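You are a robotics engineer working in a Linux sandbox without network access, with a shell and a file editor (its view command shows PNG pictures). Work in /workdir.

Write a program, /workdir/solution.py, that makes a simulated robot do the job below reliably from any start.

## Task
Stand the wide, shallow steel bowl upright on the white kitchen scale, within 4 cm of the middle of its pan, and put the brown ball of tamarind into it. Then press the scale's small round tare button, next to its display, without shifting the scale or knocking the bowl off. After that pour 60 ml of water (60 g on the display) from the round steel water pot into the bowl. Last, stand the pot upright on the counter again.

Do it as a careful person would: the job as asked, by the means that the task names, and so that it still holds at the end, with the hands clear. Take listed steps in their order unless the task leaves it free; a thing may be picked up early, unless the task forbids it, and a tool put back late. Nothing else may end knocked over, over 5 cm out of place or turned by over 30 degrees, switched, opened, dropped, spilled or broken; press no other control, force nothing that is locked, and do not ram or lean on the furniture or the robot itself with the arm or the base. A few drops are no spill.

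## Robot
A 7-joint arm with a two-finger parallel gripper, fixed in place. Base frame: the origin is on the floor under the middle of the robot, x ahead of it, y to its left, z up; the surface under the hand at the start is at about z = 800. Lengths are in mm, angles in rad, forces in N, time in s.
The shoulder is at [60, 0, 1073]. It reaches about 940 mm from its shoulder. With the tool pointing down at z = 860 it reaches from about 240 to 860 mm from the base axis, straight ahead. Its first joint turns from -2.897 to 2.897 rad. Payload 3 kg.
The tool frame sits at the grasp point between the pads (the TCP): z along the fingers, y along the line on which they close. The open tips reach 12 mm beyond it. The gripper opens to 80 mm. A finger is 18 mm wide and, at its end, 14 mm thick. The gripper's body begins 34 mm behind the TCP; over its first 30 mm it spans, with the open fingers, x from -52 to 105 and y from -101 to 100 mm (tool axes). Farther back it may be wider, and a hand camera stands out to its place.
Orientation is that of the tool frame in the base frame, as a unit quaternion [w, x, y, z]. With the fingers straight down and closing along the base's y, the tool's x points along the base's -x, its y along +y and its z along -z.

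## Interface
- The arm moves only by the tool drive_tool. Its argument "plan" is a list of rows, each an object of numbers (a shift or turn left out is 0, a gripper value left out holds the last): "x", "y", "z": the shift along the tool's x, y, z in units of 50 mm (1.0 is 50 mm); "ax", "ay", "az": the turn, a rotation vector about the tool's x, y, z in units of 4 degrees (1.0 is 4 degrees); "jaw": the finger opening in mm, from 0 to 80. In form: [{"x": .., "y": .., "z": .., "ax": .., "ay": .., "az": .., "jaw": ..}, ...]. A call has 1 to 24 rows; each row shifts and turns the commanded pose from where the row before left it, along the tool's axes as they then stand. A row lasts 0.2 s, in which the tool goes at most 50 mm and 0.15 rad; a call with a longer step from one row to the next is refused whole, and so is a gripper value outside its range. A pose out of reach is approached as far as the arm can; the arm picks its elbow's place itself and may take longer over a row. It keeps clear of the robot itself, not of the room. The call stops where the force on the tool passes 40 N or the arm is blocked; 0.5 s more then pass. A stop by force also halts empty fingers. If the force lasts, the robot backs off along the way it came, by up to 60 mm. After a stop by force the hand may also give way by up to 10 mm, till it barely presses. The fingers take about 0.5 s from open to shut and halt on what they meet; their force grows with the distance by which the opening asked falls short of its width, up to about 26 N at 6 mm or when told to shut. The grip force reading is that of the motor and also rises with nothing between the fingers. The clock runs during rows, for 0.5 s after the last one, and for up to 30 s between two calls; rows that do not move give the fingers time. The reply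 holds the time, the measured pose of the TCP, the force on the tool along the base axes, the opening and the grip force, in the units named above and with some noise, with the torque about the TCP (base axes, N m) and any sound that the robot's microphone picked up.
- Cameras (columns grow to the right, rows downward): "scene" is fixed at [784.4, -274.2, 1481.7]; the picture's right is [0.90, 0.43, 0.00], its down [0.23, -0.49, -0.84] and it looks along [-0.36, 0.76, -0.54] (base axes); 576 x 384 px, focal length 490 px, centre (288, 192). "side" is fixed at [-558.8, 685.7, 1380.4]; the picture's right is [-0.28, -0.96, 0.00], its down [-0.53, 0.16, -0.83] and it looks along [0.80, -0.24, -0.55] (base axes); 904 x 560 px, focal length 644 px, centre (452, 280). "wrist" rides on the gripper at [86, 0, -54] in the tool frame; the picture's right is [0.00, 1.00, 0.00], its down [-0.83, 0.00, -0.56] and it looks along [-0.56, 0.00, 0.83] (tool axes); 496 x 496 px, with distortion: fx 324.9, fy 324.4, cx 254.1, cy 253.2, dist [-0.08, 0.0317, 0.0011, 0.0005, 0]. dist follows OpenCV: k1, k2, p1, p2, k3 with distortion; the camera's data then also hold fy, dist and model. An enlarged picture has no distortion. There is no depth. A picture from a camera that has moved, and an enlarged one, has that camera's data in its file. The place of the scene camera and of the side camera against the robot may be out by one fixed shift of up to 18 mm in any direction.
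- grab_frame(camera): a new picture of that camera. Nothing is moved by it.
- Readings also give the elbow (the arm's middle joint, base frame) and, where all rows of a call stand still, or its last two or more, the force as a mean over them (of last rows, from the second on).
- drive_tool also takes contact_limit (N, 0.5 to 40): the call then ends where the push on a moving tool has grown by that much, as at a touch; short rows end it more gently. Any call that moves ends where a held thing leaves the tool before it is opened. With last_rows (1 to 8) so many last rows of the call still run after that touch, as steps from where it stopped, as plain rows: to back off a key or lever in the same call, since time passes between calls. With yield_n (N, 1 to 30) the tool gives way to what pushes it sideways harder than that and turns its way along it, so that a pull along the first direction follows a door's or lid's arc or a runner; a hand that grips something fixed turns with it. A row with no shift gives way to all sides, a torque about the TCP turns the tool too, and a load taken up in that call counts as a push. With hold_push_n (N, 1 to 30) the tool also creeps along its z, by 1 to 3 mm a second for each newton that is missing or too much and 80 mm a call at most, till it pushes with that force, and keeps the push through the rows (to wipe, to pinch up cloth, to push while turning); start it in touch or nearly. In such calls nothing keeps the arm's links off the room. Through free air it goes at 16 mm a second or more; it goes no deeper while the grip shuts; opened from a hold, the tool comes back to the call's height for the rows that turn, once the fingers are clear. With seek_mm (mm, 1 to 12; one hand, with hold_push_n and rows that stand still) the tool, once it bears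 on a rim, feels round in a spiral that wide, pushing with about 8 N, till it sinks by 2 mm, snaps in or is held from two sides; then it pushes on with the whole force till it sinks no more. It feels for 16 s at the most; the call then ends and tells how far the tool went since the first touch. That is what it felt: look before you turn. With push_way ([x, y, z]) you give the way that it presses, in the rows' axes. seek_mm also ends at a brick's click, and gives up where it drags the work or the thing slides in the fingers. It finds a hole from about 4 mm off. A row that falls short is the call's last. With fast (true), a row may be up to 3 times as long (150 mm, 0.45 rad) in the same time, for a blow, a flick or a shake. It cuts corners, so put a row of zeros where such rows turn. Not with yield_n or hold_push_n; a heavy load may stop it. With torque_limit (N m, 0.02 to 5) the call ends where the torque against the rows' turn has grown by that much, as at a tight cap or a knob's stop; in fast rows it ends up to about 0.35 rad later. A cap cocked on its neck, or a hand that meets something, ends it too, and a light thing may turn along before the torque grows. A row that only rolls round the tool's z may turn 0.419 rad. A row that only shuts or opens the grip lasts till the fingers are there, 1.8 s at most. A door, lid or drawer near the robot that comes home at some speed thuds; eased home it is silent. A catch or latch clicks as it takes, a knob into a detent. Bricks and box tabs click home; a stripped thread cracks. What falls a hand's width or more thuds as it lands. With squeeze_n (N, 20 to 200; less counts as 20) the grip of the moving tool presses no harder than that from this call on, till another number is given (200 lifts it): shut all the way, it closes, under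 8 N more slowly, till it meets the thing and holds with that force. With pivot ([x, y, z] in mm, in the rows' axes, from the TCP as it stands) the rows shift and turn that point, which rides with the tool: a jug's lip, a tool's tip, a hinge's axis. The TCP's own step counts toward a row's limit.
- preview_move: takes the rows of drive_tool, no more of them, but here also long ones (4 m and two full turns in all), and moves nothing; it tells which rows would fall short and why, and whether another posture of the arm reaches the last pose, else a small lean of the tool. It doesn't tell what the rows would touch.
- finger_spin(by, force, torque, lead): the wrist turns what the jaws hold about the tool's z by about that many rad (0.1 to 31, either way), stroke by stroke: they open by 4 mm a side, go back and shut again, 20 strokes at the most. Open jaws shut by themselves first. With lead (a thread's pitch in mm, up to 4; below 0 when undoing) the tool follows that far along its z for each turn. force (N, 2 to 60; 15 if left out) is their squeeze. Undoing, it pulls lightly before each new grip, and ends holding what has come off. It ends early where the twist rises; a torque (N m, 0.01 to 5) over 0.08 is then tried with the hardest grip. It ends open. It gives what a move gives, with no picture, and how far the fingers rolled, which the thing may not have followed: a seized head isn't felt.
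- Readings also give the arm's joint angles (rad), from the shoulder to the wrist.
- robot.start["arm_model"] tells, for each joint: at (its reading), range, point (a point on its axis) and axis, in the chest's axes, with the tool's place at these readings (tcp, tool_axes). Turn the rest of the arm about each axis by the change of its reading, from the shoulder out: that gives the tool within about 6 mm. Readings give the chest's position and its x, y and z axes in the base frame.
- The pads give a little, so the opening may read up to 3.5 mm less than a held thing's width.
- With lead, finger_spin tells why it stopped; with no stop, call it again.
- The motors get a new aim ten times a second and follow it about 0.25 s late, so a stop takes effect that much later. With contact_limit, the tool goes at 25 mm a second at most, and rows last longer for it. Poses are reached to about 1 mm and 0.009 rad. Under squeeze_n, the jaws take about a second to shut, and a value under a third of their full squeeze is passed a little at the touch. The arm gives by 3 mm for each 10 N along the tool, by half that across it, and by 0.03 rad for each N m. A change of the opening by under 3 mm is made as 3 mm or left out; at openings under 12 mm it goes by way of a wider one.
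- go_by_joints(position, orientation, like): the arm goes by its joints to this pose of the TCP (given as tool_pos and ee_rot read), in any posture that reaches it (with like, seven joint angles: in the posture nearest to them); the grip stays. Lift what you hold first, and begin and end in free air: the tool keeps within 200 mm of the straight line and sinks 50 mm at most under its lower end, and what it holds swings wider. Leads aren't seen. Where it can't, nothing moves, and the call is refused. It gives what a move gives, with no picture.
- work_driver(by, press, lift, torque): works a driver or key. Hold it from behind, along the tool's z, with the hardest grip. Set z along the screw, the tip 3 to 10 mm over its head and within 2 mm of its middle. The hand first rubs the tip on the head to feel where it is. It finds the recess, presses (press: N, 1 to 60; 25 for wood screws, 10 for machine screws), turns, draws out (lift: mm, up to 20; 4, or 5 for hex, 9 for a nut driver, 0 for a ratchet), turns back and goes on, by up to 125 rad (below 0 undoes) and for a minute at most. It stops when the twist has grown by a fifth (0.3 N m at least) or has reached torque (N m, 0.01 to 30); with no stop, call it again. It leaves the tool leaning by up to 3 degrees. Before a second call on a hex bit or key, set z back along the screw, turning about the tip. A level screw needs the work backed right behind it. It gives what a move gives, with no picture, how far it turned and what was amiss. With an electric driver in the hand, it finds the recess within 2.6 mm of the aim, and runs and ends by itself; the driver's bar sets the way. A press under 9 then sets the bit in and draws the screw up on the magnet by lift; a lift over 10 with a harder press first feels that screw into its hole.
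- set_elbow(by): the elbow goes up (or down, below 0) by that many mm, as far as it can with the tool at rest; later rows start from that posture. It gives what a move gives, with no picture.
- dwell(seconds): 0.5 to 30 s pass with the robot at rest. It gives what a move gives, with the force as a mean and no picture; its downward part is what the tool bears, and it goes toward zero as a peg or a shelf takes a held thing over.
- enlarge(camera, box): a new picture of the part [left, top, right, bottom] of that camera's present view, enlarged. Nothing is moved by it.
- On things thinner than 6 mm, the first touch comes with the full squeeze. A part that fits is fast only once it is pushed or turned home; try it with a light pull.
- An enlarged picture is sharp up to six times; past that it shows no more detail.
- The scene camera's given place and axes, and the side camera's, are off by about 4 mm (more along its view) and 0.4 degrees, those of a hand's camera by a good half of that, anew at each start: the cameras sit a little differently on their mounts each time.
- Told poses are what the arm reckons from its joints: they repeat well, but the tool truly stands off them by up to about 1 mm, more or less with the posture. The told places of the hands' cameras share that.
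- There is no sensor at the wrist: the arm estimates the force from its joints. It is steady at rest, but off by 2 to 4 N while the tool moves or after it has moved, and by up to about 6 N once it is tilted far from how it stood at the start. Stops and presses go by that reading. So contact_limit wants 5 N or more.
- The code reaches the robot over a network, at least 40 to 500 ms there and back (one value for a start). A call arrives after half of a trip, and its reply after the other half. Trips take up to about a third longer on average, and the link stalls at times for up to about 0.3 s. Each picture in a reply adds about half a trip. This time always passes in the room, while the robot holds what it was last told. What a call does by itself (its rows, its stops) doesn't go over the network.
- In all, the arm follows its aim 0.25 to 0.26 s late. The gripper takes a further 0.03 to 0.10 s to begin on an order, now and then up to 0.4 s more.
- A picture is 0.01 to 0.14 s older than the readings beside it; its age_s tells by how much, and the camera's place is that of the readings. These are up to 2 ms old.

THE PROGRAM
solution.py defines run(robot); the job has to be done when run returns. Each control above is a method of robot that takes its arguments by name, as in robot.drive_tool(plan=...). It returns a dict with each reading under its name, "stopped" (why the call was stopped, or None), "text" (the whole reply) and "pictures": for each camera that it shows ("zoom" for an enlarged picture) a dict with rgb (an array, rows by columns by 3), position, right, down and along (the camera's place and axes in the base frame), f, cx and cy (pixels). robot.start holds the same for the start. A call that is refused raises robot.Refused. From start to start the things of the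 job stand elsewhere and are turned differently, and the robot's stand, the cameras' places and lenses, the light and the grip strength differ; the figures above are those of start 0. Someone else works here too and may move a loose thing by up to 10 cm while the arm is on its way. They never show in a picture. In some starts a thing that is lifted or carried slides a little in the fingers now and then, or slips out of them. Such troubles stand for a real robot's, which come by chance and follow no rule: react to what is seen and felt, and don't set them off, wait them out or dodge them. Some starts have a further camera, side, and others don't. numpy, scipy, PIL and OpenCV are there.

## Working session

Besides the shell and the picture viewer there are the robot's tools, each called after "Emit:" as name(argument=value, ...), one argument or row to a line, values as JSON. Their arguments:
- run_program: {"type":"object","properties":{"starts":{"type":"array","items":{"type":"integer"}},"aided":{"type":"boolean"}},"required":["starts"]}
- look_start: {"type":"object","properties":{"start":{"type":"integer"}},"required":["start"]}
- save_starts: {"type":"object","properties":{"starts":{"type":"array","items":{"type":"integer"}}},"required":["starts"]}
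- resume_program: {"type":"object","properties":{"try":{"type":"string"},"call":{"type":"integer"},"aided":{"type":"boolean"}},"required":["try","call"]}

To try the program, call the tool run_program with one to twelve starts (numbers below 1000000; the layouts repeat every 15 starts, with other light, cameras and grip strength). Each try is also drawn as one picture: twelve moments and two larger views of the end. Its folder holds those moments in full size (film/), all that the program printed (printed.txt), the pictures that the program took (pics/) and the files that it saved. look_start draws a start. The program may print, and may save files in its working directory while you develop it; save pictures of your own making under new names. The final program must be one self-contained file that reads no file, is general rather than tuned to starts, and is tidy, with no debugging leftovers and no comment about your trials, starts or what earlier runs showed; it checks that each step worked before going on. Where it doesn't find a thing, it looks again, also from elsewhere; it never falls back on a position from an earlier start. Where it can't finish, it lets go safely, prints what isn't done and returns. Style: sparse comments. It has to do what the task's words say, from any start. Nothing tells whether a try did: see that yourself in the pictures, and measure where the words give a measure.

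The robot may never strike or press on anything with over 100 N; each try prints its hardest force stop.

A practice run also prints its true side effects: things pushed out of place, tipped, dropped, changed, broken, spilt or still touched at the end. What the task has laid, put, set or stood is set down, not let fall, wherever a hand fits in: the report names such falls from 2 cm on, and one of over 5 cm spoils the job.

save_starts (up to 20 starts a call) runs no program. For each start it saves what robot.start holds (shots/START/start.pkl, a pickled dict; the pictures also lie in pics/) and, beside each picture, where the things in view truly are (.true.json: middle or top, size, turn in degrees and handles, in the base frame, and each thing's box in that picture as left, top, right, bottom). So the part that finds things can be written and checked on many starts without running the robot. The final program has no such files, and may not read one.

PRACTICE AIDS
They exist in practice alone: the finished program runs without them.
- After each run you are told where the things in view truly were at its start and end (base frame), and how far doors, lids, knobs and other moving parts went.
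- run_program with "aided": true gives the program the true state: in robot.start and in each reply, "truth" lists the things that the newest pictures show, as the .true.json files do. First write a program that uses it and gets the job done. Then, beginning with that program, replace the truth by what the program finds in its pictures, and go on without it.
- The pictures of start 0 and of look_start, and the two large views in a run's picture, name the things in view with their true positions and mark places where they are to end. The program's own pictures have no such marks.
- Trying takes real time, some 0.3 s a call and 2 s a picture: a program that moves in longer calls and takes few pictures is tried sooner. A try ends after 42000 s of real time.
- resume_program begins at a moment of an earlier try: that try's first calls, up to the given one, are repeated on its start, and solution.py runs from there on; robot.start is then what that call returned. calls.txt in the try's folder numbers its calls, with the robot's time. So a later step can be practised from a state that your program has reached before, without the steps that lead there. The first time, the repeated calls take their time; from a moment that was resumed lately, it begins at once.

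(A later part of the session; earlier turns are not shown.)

View /workdir/v/scene0.png

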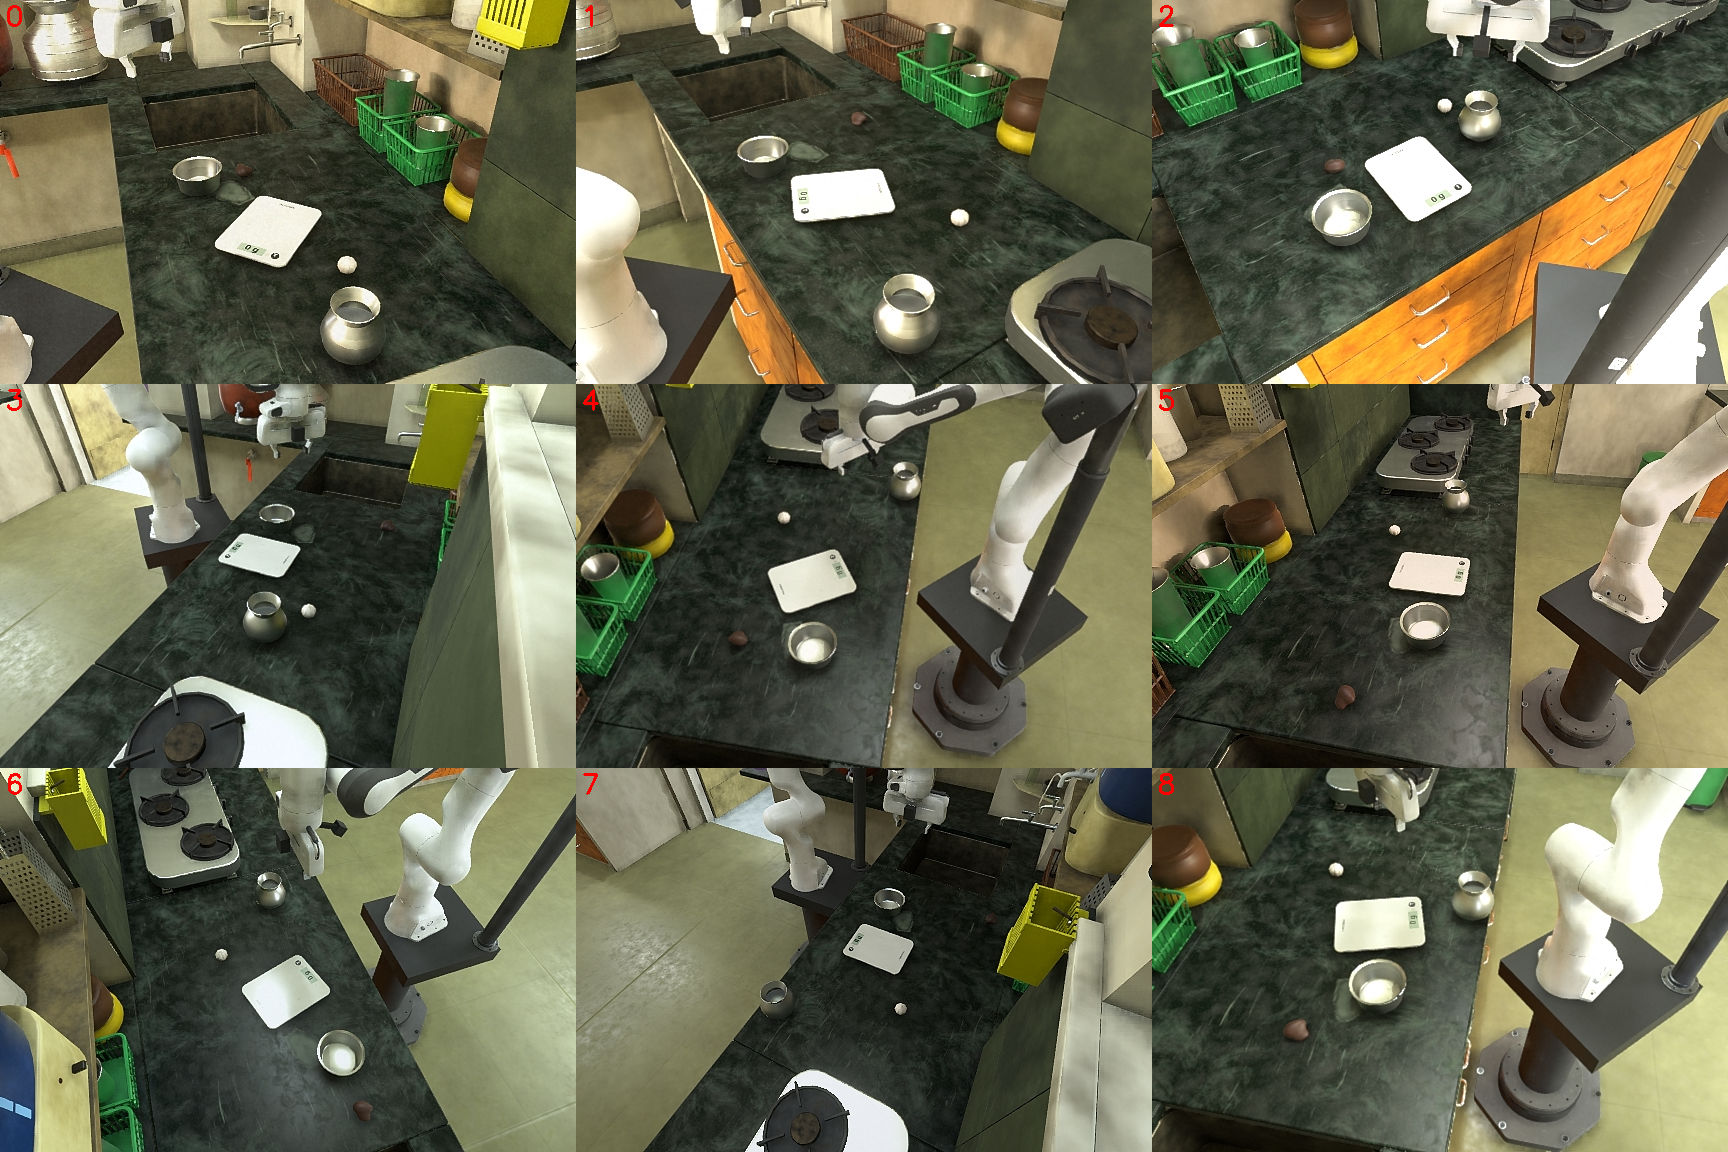

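View /workdir/v/scene1.png

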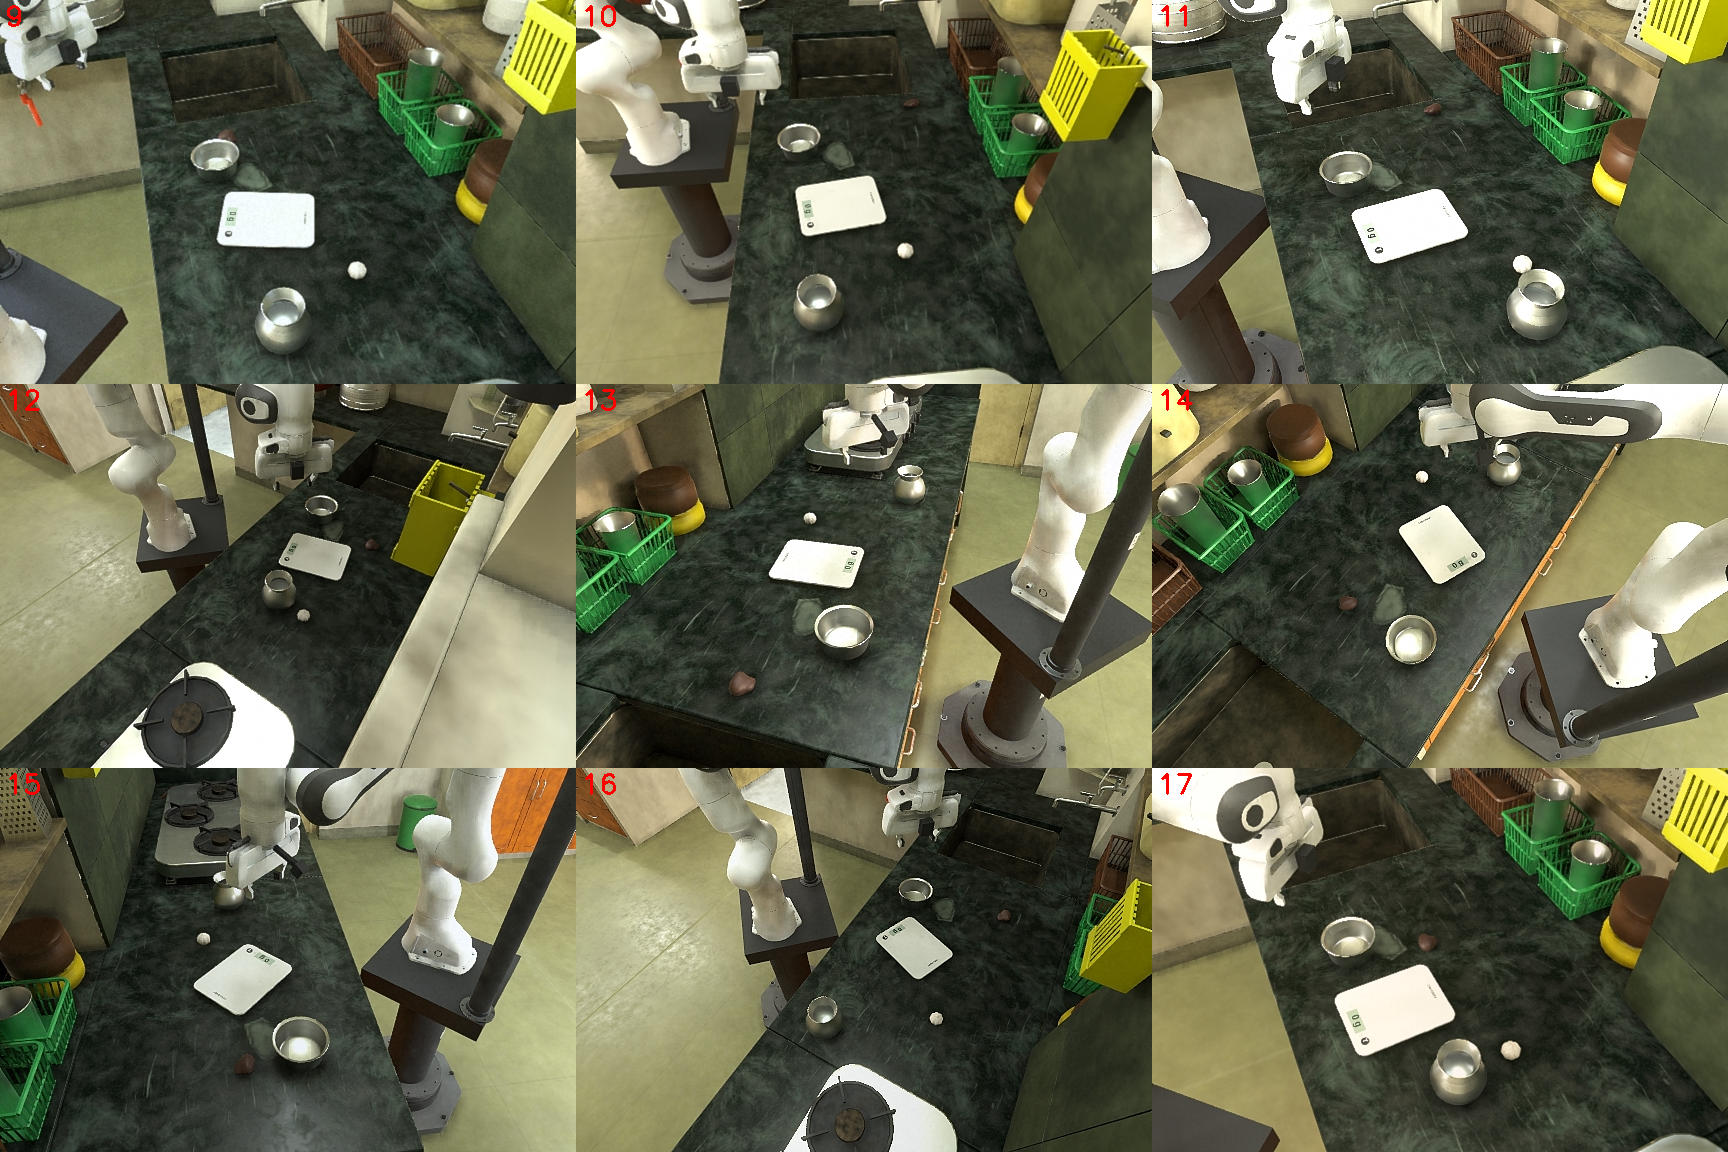

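View /workdir/v/wrist0.png

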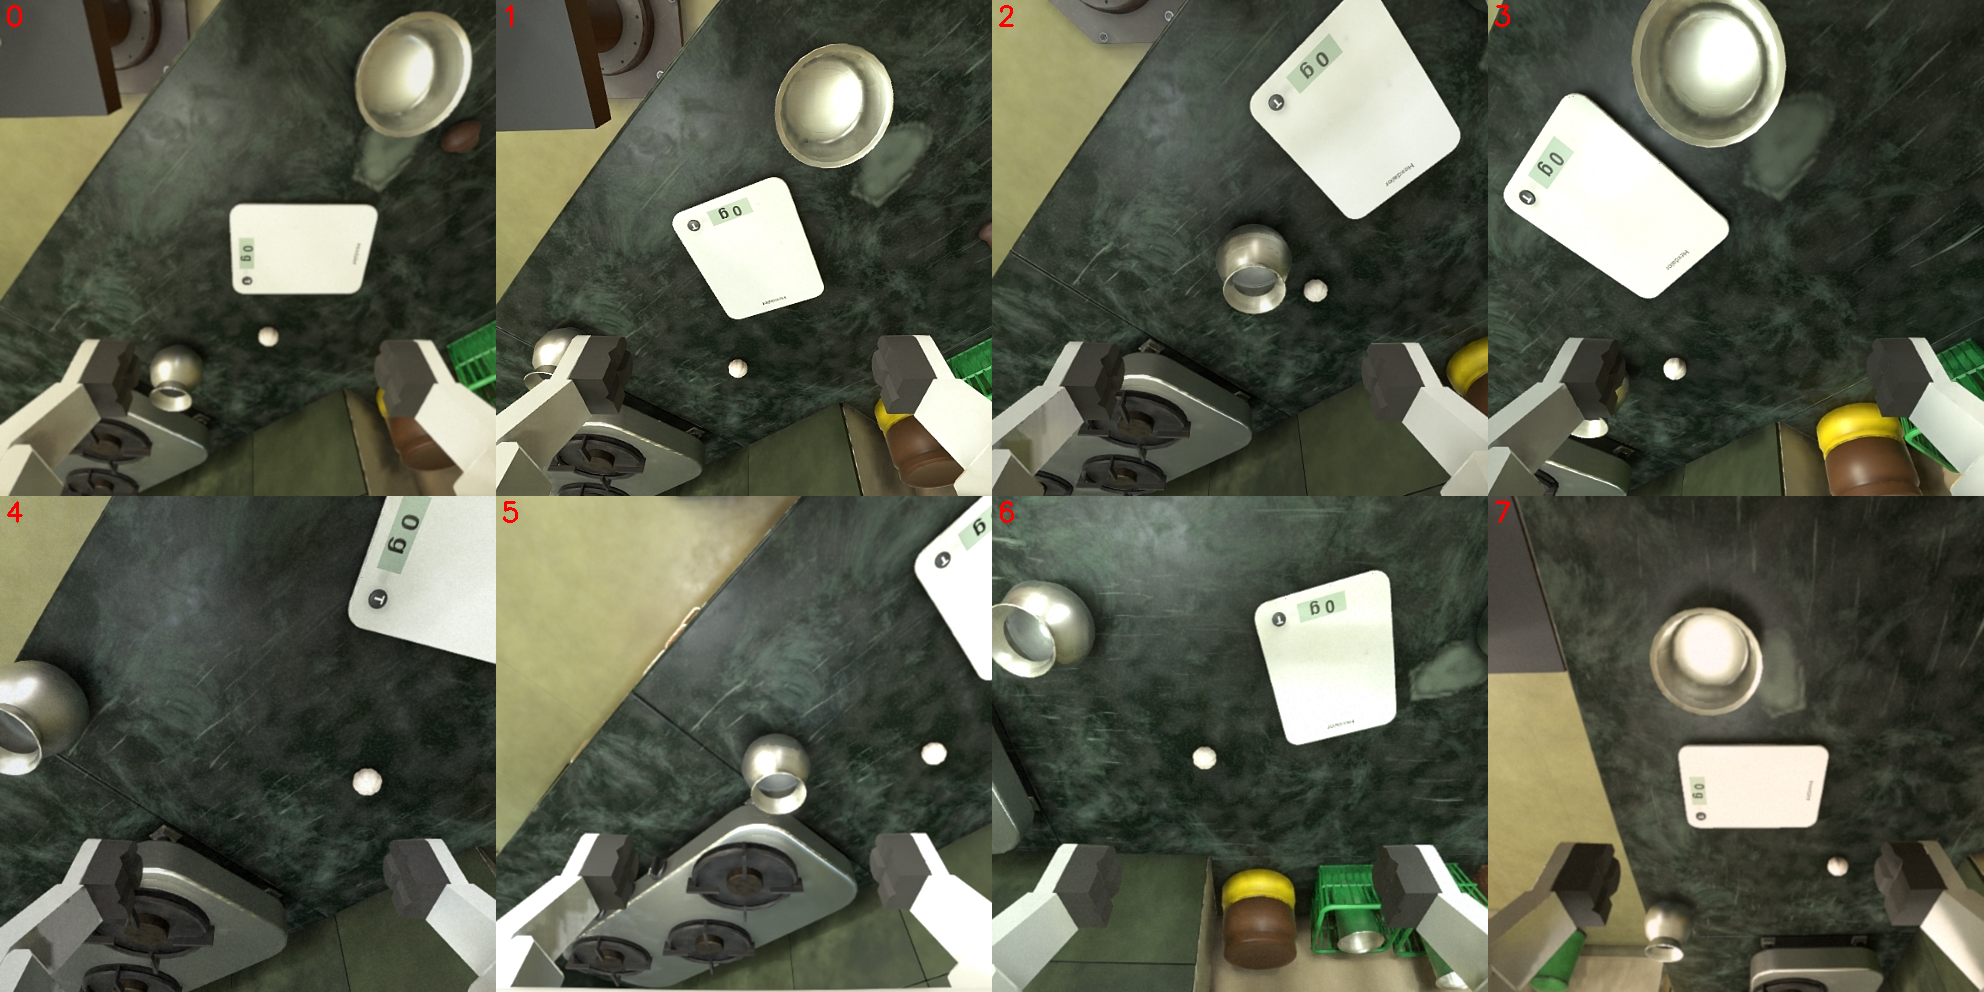

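```bash
cd /workdir; cat > lib0.py <<'E'
import numpy as np, cv2, pickle
from scipy.spatial.transform import Rotation as Rot

def quat_R(q): return Rot.from_quat([q[1],q[2],q[3],q[0]]).as_matrix()
def R_quat(R):
    q=Rot.from_matrix(R).as_quat(); return [float(q[3]),float(q[0]),float(q[1]),float(q[2])]
def unit(v): v=np.asarray(v,float); return v/np.linalg.norm(v)
def frame(z,x):
    z=unit(z); x=np.asarray(x,float); x=unit(x-z*(x@z)); return np.column_stack([x,np.cross(z,x),z])
def project(pic,P):
    P=np.atleast_2d(P)-pic['position']
    x=P@pic['right']/(P@pic['along']); y=P@pic['down']/(P@pic['along'])
    if pic.get('dist') is not None:
        k1,k2,p1,p2,k3=pic['dist']; r2=x*x+y*y; g=1+k1*r2+k2*r2**2+k3*r2**3
        x,y=x*g+2*p1*x*y+p2*(r2+2*x*x), y*g+p1*(r2+2*y*y)+2*p2*x*y
    return np.column_stack([pic['cx']+pic['f']*x,pic['cy']+pic.get('fy',pic['f'])*y])
class Arm:
    def __init__(s,robot):
        s.r=robot; s.take(robot.start); s.n=0
    def take(s,r):
        s.last=r; s.p=np.array(r['tool_pos'],float); s.R=quat_R(r['ee_rot']); return r
    def rows(s,p0,R0,p1,R1,step=40,turn=0.13):
        rv=Rot.from_matrix(R0.T@R1).as_rotvec()
        n=int(max(1,np.ceil(np.linalg.norm(p1-p0)/step),np.ceil(np.linalg.norm(rv)/turn)))
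        out=[]
        for i in range(n):
            Ri=R0@Rot.from_rotvec(rv*i/n).as_matrix()
            d=Ri.T@(p1-p0)/n/50; a=np.degrees(rv/n)/4
            out.append(dict(zip(('x','y','z','ax','ay','az'),map(float,(*d,*a)))))
        return out
    def move(s,p,R=None,jaw=None,step=40,turn=0.13,**kw):
        R=s.R if R is None else R
        rows=s.rows(s.p,s.R,np.asarray(p,float),R,step,turn)
        if jaw is not None: rows[0]['jaw']=jaw
        for i in range(0,len(rows),24):
            r=s.take(s.r.drive_tool(plan=rows[i:i+24],**kw))
            if r['stopped']: break
        print('move',np.round(p,1),'->',s.p,'rot err',round(Rot.from_matrix(s.R.T@R).magnitude(),4),'gap',r['finger_gap'],r['finger_force'],'F',r['ft_force'],r['ft_torque'],r['stopped'],list(r.get('pictures',{})),'t',r['time'], r['joint angles'])
        return r
    def jaw(s,w,n=1,**kw):
        r=s.take(s.r.drive_tool(plan=[{'jaw':w}]*n,**kw)); print('jaw',w,r['finger_gap'],r['finger_force'],r['ft_force'],r['stopped']); return r
    def save(s,pic,name):
        pickle.dump(pic,open(name+'.pkl','wb')); cv2.imwrite(name+'.png',pic['rgb'][:,:,::-1]); return pic
    def shot(s,cam,name):
        r=s.r.grab_frame(camera=cam); return s.save(r['pictures'][cam],name)
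    def zoom(s,cam,P,half,name,pic=None):
        pic=pic or s.r.grab_frame(camera=cam)['pictures'][cam]
        u,v=project(pic,P)[0]; h=half*pic['f']/((np.array(P)-pic['position'])@pic['along'])
        r=s.r.enlarge(camera=cam,box=[int(u-h),int(v-h),int(u+h),int(v+h)])
        print(name,[int(u-h),int(v-h),int(u+h),int(v+h)],{k:(v if k!='rgb' else v.shape) for k,v in r['pictures']['zoom'].items()})
        return s.save(r['pictures']['zoom'],name)
def truth(r,name):
    t=r['truth']; t=t['things'] if isinstance(t,dict) else t
    for x in t:
        if x['name']==name: return x
E
cat lib0.py > solution.py; cat >> solution.py <<'E'
def run(robot):
    a=Arm(robot)
    print(robot.start['truth'])
    pot=np.array(truth(robot.start,'steel water pot')['centre']); bowl=np.array(truth(robot.start,'steel small bowl')['centre']); tam=np.array(truth(robot.start,'tamarind pulp')['centre'])
    S=robot.start['pictures']
    a.zoom('scene',pot,70,'z_pot_scene',S['scene'])
    a.zoom('side',pot,70,'z_pot_side',S['side'])
    a.zoom('side',bowl,75,'z_bowl_side',S['side'])
    a.zoom('side',tam,40,'z_tam_side',S['side'])
    a.zoom('scene',[359,422,818],50,'z_disp_scene',S['scene'])
    r=a.move(a.p+[0,0,-5]); print(r['text'])
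    def look(target,d,dist,xdir):
        d=unit(d); best=None
        # camera axis in tool: (-.56,0,.83); camera at (86,0,-54)
        C=frame(d,xdir); T=frame([-0.5626,0,0.8267],[1,0,0]); R=C@T.T
        p=np.array(target)-d*dist-R@np.array([86,0,-54.])
        a.move(p,R)
    look([359,508,818],[0,0,-1],330,[-1,0,0]); a.shot('wrist','w_scale')
    a.zoom('wrist',[359,422,818],50,'z_disp_wrist')
    look(bowl,[0,0,-1],300,[-1,0,0]); a.shot('wrist','w_bowl')
    look(tam,[0,0,-1],280,[-1,0,0]); a.zoom('wrist',tam,45,'z_tam_top')
    a.move(a.p+[0,0,60])
    look(pot,[0,0,-1],300,[-1,0,0]); a.zoom('wrist',pot,65,'z_pot_top')
    look(pot,[0.85,-0.25,-0.45],330,[0,0,1]); a.shot('wrist','w_pot_side'); a.zoom('wrist',pot,75,'z_pot_low')
    a.shot('side','s_end'); a.shot('scene','sc_end')
    a.zoom('scene',a.p,130,'z_hand_scene'); 
E
```

```text
(no output)
```

Emit:
run_program(
  starts=[0],
  aided=true,
)

```text
start 0: the program ran to its end; ended at 20 s after 27 calls; force stops 0; side effects: none; picture: runs/002_start0/film.png
truly, at the start (base frame, mm): steel small bowl middle [104.0, 604.0, 829.0], turned -64.0 degrees; kitchen scale pan top [359.0, 526.0, 818.0], turned 0.0 degrees; tamarind pulp middle [175.0, 711.0, 812.0], turned 143.0 degrees; kitchen scale tare button middle [414.0, 422.0, 819.0], slid to -0.0 (shut 0.0, open 2.0); steel water pot middle [628.0, 279.0, 854.0], turned 161.0 degrees; granite counter top [382.0, 523.0, 800.0], turned -45.0 degrees; kitchen scale middle [359.0, 508.0, 809.0], turned 0.0 degrees
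truly, at the end (base frame, mm): steel small bowl middle [104.0, 604.0, 829.0], turned -64.0 degrees; kitchen scale pan top [359.0, 526.0, 818.0], turned 0.0 degrees; tamarind pulp middle [175.0, 711.0, 812.0], turned 143.0 degrees; kitchen scale tare button middle [414.0, 422.0, 819.0], slid to -0.0 (shut 0.0, open 2.0); steel water pot middle [628.0, 279.0, 854.0], turned 161.0 degrees; granite counter top [382.0, 523.0, 800.0], turned -45.0 degrees; kitchen scale middle [359.0, 508.0, 809.0], turned 0.0 degrees; garlic middle [556.0, 462.0, 816.0], turned -45.0 degrees
truly, parts that move: kitchen scale tare button slides from 0 (shut) to 2 (open) mm: -0 at the start, -0 to -0 on the way, -0 at the end; sink side top drawer slides from 0 (shut) to 368 (open) mm: 0 at the start, 0 to 0 on the way, 0 at the end
54.7] rot err 0.0061 gap 80.0 0.2 F [-1.2, 0.9, 0.1] [0.02, -0.31, -0.19] None [] t 4.7 [1.031, 0.475, -0.251, 1.461, 0.522, 1.67, 0.709]
z_disp_wrist [119, 202, 218, 301] {'position': array([ 359.8,  507.1, 1147.5]), 'right': array([-0.004 ,  1.    ,  0.0033]), 'down': array([1.    , 0.004 , 0.0015]), 'along': array([ 0.0015,  0.0033, -1.    ]), 'f': 1592.2, 'cx': 672.9, 'cy': 256.8, 'age_s': 0.106, 'rgb': (496, 496, 3)}
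move [ 144.7  604.  1036. ] -> [ 144.8  605.2 1037. ] rot err 0.01 gap 80.0 0.1 F [-1.4, 2.3, 1.2] [-0.17, -0.43, -0.05] None [] t 7.7 [1.353, 0.321, -0.094, 1.756, 0.616, 1.323, 1.037]
move [215.7 711.  999. ] -> [215.8 711.5 997.7] rot err 0.003 gap 80.0 0.1 F [-2.8, 1.2, 0.7] [-0.24, -0.53, -0.2] None [] t 9.6 [1.248, 0.815, -0.065, 1.065, 0.597, 1.522, 1.086]
z_tam_top [201, 199, 305, 304] {'position': array([ 175.3,  711.1, 1091.2]), 'right': array([-0.0024,  1.    ,  0.0015]), 'down': array([1.    , 0.0024, 0.0013]), 'along': array([ 0.0013,  0.0015, -1.    ]), 'f': 1525.9, 'cx': 253.1, 'cy': 256.2, 'age_s': 0.106, 'rgb': (496, 496, 3)}
move [ 215.8  711.5 1057.7] -> [ 215.4  711.  1058.3] rot err 0.0028 gap 80.0 0.0 F [-1.9, 1.6, 0.0] [-0.17, -0.19, -0.08] None [] t 11.3 [1.232, 0.792, -0.052, 0.955, 0.585, 1.632, 1.154]
move [ 668.7  279.  1061. ] -> [ 648.   298.8 1058.8] rot err 0.0057 gap 80.0 0.1 F [1.9, 1.5, -1.0] [-0.16, 0.02, -0.06] None [] t 15.6 [0.421, 1.033, -0.127, 0.469, 0.36, 2.197, 0.449]
z_pot_top [161, 204, 303, 346] {'position': array([ 608.1,  298.4, 1151.6]), 'right': array([-0.0046,  1.    ,  0.0026]), 'down': array([ 1.    ,  0.0046, -0.0031]), 'along': array([-0.0031,  0.0026, -1.    ]), 'f': 1120.6, 'cx': 325.6, 'cy': 171.5, 'age_s': 0.098, 'rgb': (496, 496, 3)}
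move [407.6 343.8 925. ] -> [ 635.1  300.  1052.3] rot err 2.7686 gap 80.0 0.1 F [-0.3, 1.0, -1.1] [0.04, 0.07, -0.25] None [] t 17.3 [0.449, 1.038, -0.079, 0.468, 0.223, 2.238, 0.379]
z_pot_low [162, 207, 329, 374] {'position': array([ 596.4,  301. , 1145.6]), 'right': array([-0.1124,  0.9917, -0.0618]), 'down': array([ 0.9937,  0.1115, -0.0177]), 'along': array([-0.0107, -0.0634, -0.998 ]), 'f': 950.3, 'cx': 273.9, 'cy': 136.5, 'age_s': 0.12, 'rgb': (496, 496, 3)}
z_hand_scene [273, 134, 450, 310] {'position': array([ 784.4, -274.2, 1481.7]), 'right': array([0.9049, 0.4256, 0.    ]), 'down': array([ 0.2306, -0.4903, -0.8405]), 'along': array([-0.3577,  0.7606, -0.5418]), 'f': 1069.7, 'cx': 127.6, 'cy': 126.5, 'age_s': 0.098, 'rgb': (384, 576, 3)}
```

```bash
cd /workdir; ls runs/002_start0 runs/002_start0/*/; head -c 6000 runs/002_start0/printed.txt; cat runs/002_start0/calls.txt | cut -c1-200 | head -30
cat > grid.py <<'E'
import sys, cv2, numpy as np
def grid(files,out,nc=3,h=420,label=True):
    ims=[]
    for f in files:
        im=cv2.imread(f) if isinstance(f,str) else f
        s=h/im.shape[0]; im=cv2.resize(im,None,fx=s,fy=s,interpolation=cv2.INTER_AREA if s<1 else cv2.INTER_CUBIC)
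        if label and isinstance(f,str): cv2.putText(im,f.split('/')[-1][:-4],(3,14),0,0.45,(0,0,255),1)
        ims.append(im)
    rows=[np.hstack(ims[i:i+nc]) for i in range(0,len(ims),nc)]
    W=max(r.shape[1] for r in rows)
    cv2.imwrite(out,np.vstack([np.pad(r,((0,0),(0,W-r.shape[1]),(0,0))) for r in rows]))
if __name__=='__main__': grid(sys.argv[4:],sys.argv[1],int(sys.argv[2]),int(sys.argv[3]))
E
cd runs/002_start0; python3 ../../grid.py ../../v/a.png 3 400 z_pot_scene.png z_pot_side.png z_bowl_side.png z_tam_side.png z_disp_scene.png z_disp_wrist.png z_tam_top.png z_pot_top.png w_bowl.png
```

```text
runs/002_start0:
calls.txt
film
film.png
pics
printed.txt
s_end.pkl
s_end.png
sc_end.pkl
sc_end.png
solution.py
w_bowl.pkl
w_bowl.png
w_pot_side.pkl
w_pot_side.png
w_scale.pkl
w_scale.png
z_bowl_side.pkl
z_bowl_side.png
z_disp_scene.pkl
z_disp_scene.png
z_disp_wrist.pkl
z_disp_wrist.png
z_hand_scene.pkl
z_hand_scene.png
z_pot_low.pkl
z_pot_low.png
z_pot_scene.pkl
z_pot_scene.png
z_pot_side.pkl
z_pot_side.png
z_pot_top.pkl
z_pot_top.png
z_tam_side.pkl
z_tam_side.png
z_tam_top.pkl
z_tam_top.png

runs/002_start0/film/:
00_0s.png
01_5s.png
02_5s.png
03_11s.png
04_11s.png
05_17s.png
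06_17s.png
07_19s.png
08_19s.png
09_19s.png
10_19s.png
11_20s.png

runs/002_start0/pics/:
000_scene.json
000_scene.png
000_side.json
000_side.png
000_wrist.json
000_wrist.png
001_zoom.json
001_zoom.png
002_zoom.json
002_zoom.png
003_zoom.json
003_zoom.png
004_zoom.json
004_zoom.png
005_zoom.json
005_zoom.png
008_wrist.json
008_wrist.png
009_wrist.json
009_wrist.png
011_zoom.json
011_zoom.png
013_wrist.json
013_wrist.png
015_wrist.json
015_wrist.png
016_zoom.json
016_zoom.png
020_wrist.json
020_wrist.png
021_zoom.json
021_zoom.png
024_wrist.json
024_wrist.png
025_wrist.json
025_wrist.png
026_zoom.json
026_zoom.png
027_side.json
027_side.png
028_scene.json
028_scene.png
029_scene.json
029_scene.png
030_zoom.json
030_zoom.png
[{'name': 'steel small bowl', 'centre': [104.0, 604.0, 829.0], 'size': [115.0, 116.0, 57.0], 'yaw': -64.0, 'tilt': 0, 'foot_top_z': [800.0, 857.0]}, {'name': 'kitchen scale pan', 'top': [359.0, 526.0, 818.0], 'size': [146.0, 140.0], 'yaw': 0.0}, {'name': 'tamarind pulp', 'centre': [175.0, 711.0, 812.0], 'size': [50.0, 50.0, 30.0], 'yaw': 143.0, 'tilt': 22, 'foot_top_z': [786.0, 839.0]}, {'name': 'kitchen scale tare button', 'centre': [414.0, 422.0, 819.0], 'handles': [[414.0, 422.0, 821.0]], 'moves': 'slides', 'axis': [0.0, 0.0, -1.0], 'now': -0.0, 'shut_open': [0.0, 2.0]}, {'name': 'steel water pot', 'centre': [628.0, 279.0, 854.0], 'size': [105.0, 106.0, 107.0], 'yaw': 161.0, 'tilt': 0, 'foot_top_z': [800.0, 907.0]}, {'name': 'granite counter', 'top': [382.0, 523.0, 800.0], 'size': [840.0, 600.0], 'yaw': -45.0}, {'name': 'kitchen scale', 'centre': [359.0, 508.0, 809.0], 'size': [170.0, 220.0, 18.0], 'yaw': 0.0, 'tilt': 0, 'foot_top_z': [800.0, 818.0]}]
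z_pot_scene [302, 282, 386, 366] {'position': array([ 784.4, -274.2, 1481.7]), 'right': array([0.9049, 0.4256, 0.    ]), 'down': array([ 0.2306, -0.4903, -0.8405]), 'along': array([-0.3577,  0.7606, -0.5418]), 'f': 2241.4, 'cx': 32.0, 'cy': -411.4, 'age_s': 0.101, 'rgb': (384, 576, 3)}
z_pot_side [444, 124, 511, 192] {'position': array([-558.8,  685.7, 1380.4]), 'right': array([-0.2831, -0.9591,  0.    ]), 'down': array([-0.5288,  0.1561, -0.8343]), 'along': array([ 0.8001, -0.2362, -0.5514]), 'f': 5300.9, 'cx': 242.0, 'cy': 1284.7, 'age_s': 0.125, 'rgb': (560, 904, 3)}
z_bowl_side [313, 296, 426, 409] {'position': array([-558.8,  685.7, 1380.4]), 'right': array([-0.2831, -0.9591,  0.    ]), 'down': array([-0.5288,  0.1561, -0.8343]), 'along': array([ 0.8001, -0.2362, -0.5514]), 'f': 3189.9, 'cx': 860.8, 'cy': -79.3, 'age_s': 0.107, 'rgb': (560, 904, 3)}
z_tam_side [256, 316, 313, 373] {'position': array([-558.8,  685.7, 1380.4]), 'right': array([-0.2831, -0.9591,  0.    ]), 'down': array([-0.5288,  0.1561, -0.8343]), 'along': array([ 0.8001, -0.2362, -0.5514]), 'f': 6323.9, 'cx': 2097.6, 'cy': -353.7, 'age_s': 0.126, 'rgb': (560, 904, 3)}
z_disp_scene [222, 224, 269, 271] {'position': array([ 784.4, -274.2, 1481.7]), 'right': array([0.9049, 0.4256, 0.    ]), 'down': array([ 0.2306, -0.4903, -0.8405]), 'along': array([-0.3577,  0.7606, -0.5418]), 'f': 4005.9, 'cx': 635.2, 'cy': -261.4, 'age_s': 0.1, 'rgb': (384, 576, 3)}
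move [ 154.1  434.5 1181.8] -> [ 154.3  434.5 1181.8] rot err 0.0 gap 80.0 0.0 F [0.1, 1.3, -0.9] [-0.24, -0.18, 0.04] None [] t 2.4 [1.316, -0.367, 0.035, 2.171, 0.012, 1.337, 1.346]
time: 2.4
tool_pos: [154.3, 434.5, 1181.8]
ee_rot: [0.0, 0.0, 1.0, 0.0]
ft_force: [0.1, 1.3, -0.9]
ft_torque: [-0.24, -0.18, 0.04]
finger_gap: 80.0
finger_force: 0.0
joint angles: [1.316, -0.367, 0.035, 2.171, 0.012, 1.337, 1.346]
elbow: [48.1, -34.0, 1397.9]
joints allow a turn about the tool's z of: [0.698, -5.585]
chest position: [-0.0, -0.1, 1072.9]
chest axes: [[1.0, 0.0, 0.0], [0.0, 1.0, 0.0], [0.0, 0.0, 1.0]]
move [ 399.7  508.  1055. ] -> [ 399.9  508.4 1054.7] rot err 0.0061 gap 80.0 0.2 F [-1.2, 0.9, 0.1] [0.02, -0.31, -0.19] None [] t 4.7 [1.031, 0.475, -0.251, 1.461, 0.522, 1.67, 0.709]
z_disp_wrist [119, 202, 218, 301] {'position': array([ 359.8,  507.1, 1147.5]), 'right': array([-0.004 ,  1.    ,  0.0033]), 'down': array([1.    , 0.004 , 0.0015]), 'along': array([ 0.0015,  0.0033, -1.    ]), 'f': 1592.2, 'cx': 672.9, 'cy': 256.8, 'age_s': 0.106, 'rgb': (496, 496, 3)}
move [ 144.7  604.  1036. ] -> [ 144.8  605.2 1037. ] rot err 0.01 gap 80.0 0.1 F [-1.4, 2.3, 1.2] [-0.17, -0.43, -0.05] None [] t 7.7 [1.353, 0.321, -0.094, 1.756, 0.616, 1.323, 1.037]
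move [215.7 711.  999. ] -> [215.8 711.5 997.7] rot err 0.003 gap 80.0 0.1 F [-2.8, 1.2, 0.7] [-0.24, -0.53, -0.2] None [] t 9.6 [1.248, 0.815, -0.065, 1.065, 0.597, 1.522, 1.086]
z_tam_top [201, 199, 305, 304] {'position': array([ 175.3,  711.1, 1091.2]), 'right': array([-0.0024,  1.    ,  0.0015]), 'down': array([1.    , 0.0024, 0.0013]), 'along': array([ 0.0013,  0.0015, -1.    ]), 'f': 1525.9, 'cx': 253.1, 'cy': 256.2, 'age_s': 0.106, 'rgb': (496, 496, 3)}
move [ 215.8  711.5 1057.7] -> [ 215.4  711.  1058.3] rot err 0.0028 gap 80.0 0.0 F [-1.9, 1.6, 0.0] [-0.17, -0.19, -0.08] None [] t 11.3 [1.232, 0.792, -0.052, 0.955, 0.585, 1.632, 1.154]
move [ 668.7  279.  1061. ] -> [ 648.   298.8 1058.8] rot err 0.0057 gap 80.0 0.1 F [1.9, 1.5, -1.0] [-0.16, 0.02, -0.06] None [] t 15.6 [0.421, 1.033, -0.127, 0.469, 0.36, 2.197, 0.449]
z_pot_top [161, 204, 303, 346] {'position': array([ 608.1,  298.4, 1151.6]), 'right': array([-0.0046,  1.    ,  0.0026]), 'down': array([ 1.    ,  0.0046, -0.0031]), 'along': array([-0.0031,  0.0026, -1.    ]), 'f': 1120.6, 'cx': 325.6, 'cy': 171.5, 'age_s': 0.098, 'rgb': (496, 496, 3)}
move [407.6 343.8 925. ] -> [ 635.1  300.  1052.3] rot err 2.7686 gap 80.0 0.1 F [-0.3, 1.0, -1.1] [0.04, 0.07, -0.25] None [] t 17.3 [0.449, 1.038, -0.079, 0.468, 0.223, 2.238, 0.379]
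z_pot_low [162, 207, 329, 374] {'position': array([ 596.4,  301. , 1145.6]), 'right': array([-0.1124,  0.9917, -0.0618]), 'down': array([ 0.9937,  0.1115, -0.0177]), 'along': array([-0.0107, -0.0634, -0.998 ]), 'f': 950.3, 'cx': 273.9, 'cy': 136.5, 'age_s': 0.12, 'rgb': (496, 496, 3)}
z_hand_scene [273, 134, 450, 310] {'position': array([ 784.4, -274.2, 1481.7]), 'right': array([0.9049, 0.4256, 0.    ]), 'down': array([ 0.2306, -0.4903, -0.8405]), 'along': array([-0.3577,  0.7606, -0.5418]), 'f': 1069.7, 'cx': 127.6, 'cy': 126.5, 'age_s': 0.098, 'rgb': (384, 576, 3)}
1 0.1 s enlarge
2 0.4 s enlarge
3 0.8 s enlarge
4 1.1 s enlarge
5 1.4 s enlarge
6 2.4 s drive_tool
7 4.7 s drive_tool
8 4.9 s grab_frame
9 5.2 s grab_frame
10 5.5 s enlarge
11 7.7 s drive_tool
12 7.9 s grab_frame
13 9.6 s drive_tool
14 9.8 s grab_frame
15 10.1 s enlarge
16 11.3 s drive_tool
17 15.6 s drive_tool
18 15.8 s grab_frame
19 16.1 s enlarge
20 17.3 s drive_tool
21 17.5 s grab_frame
22 17.9 s grab_frame
23 18.1 s enlarge
24 18.4 s grab_frame
25 18.7 s grab_frame
26 19.0 s grab_frame
27 19.3 s enlarge
```

View /workdir/v/a.png

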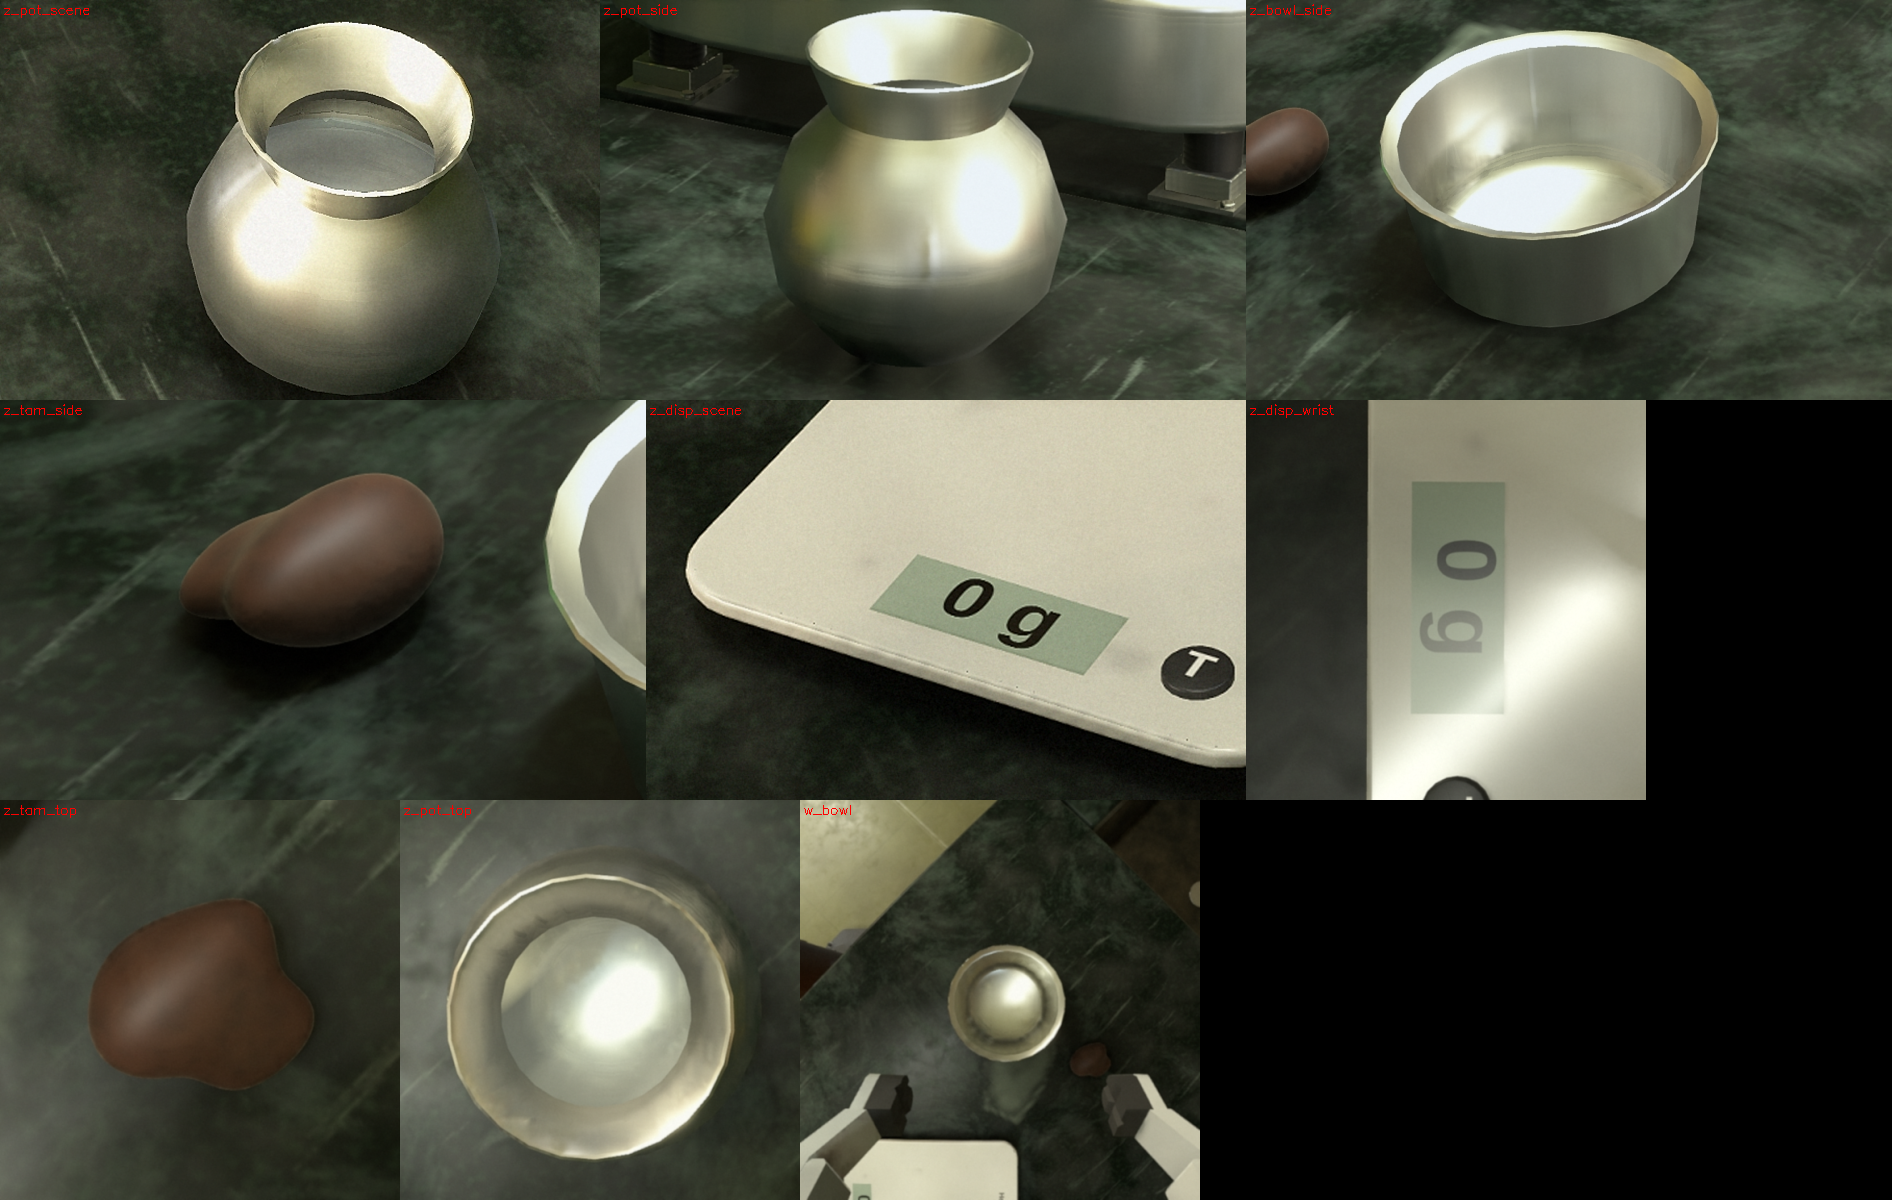

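```bash
cd /workdir; cat > prof.py <<'E'
import pickle, numpy as np, cv2
from lib0 import *
from grid import grid
def draw(pic,c,prof,off):
    im=np.ascontiguousarray(pic['rgb'][:,:,::-1]); im=cv2.resize(im,None,fx=2,fy=2,interpolation=cv2.INTER_CUBIC)
    t=np.linspace(0,2*np.pi,200)
    for r,z in prof:
        P=np.column_stack([c[0]+r*np.cos(t),c[1]+r*np.sin(t),np.full(200,800+z)])
        uv=(project(pic,P)+off)*2
        for u,v in uv[::2]: cv2.circle(im,(int(u),int(v)),1,(0,0,255),-1)
    return im
def fit_off(pic,c,r,z,box):
    t=np.linspace(0,2*np.pi,200)
    uv=project(pic,np.column_stack([c[0]+r*np.cos(t),c[1]+r*np.sin(t),np.full(200,800+z)]))
    print(uv.min(0),uv.max(0),uv.max(0)-uv.min(0),np.array(box[2:])-box[:2])
    return (np.array(box[:2])+box[2:])/2-(uv.min(0)+uv.max(0))/2
D='runs/002_start0/'
L=lambda n: pickle.load(open(D+n+'.pkl','rb'))
pot=[(38,107),(29,86),(44,70),(52.5,48),(48,24),(30,0)]
p1=L('z_pot_side'); o1=fit_off(p1,(628,279),38,107,np.array([807-600,10,1033-600,93])*1.4)
p2=L('z_pot_scene'); o2=fit_off(p2,(628,279),38,107,np.array([235,22,474,197])*0.96)
p3=L('z_bowl_side'); o3=fit_off(p3,(104,604),57.5,57,np.array([1381-1246,31,1719-1246,239])*1.4)
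p4=L('z_pot_top'); o4=fit_off(p4,(628,279),38,107,np.array([447-400,874-800,734-400,1160-800])*1.24)
print(o1,o2,o3,o4)
grid([draw(p1,(628,279),pot,o1),draw(p2,(628,279),pot,o2),draw(p3,(104,604),[(57.5,57),(52,52),(49,8),(42,0)],o3),cv2.imread(D+'z_hand_scene.png')],'v/a.png',2,600)
E
python3 prof.py; fc-list | grep -i -E "liberation|arimo|dejavu" | head; find / -name "*.ttf" 2>/dev/null | head -20
```

```text
[307.24498249  28.90339459] [615.82731333 140.67110205] [308.58233084 111.76770746] [316.4 116.2]
[190.8520463   12.67271471] [408.24034293 170.55660861] [217.38829663 157.8838939 ] [229.44 168.  ]
[223.07244952  70.90384002] [664.03099368 345.07345817] [440.95854416 274.16961815] [473.2 291.2]
[59.08008111 91.65284087] [407.48535861 440.07807837] [348.4052775 348.4252375] [355.88 354.64]
[-13.53614791 -12.68724832] [40.77380538 13.50533834] [-17.9517216 -18.9886491] [2.93728014 3.21454038]
```

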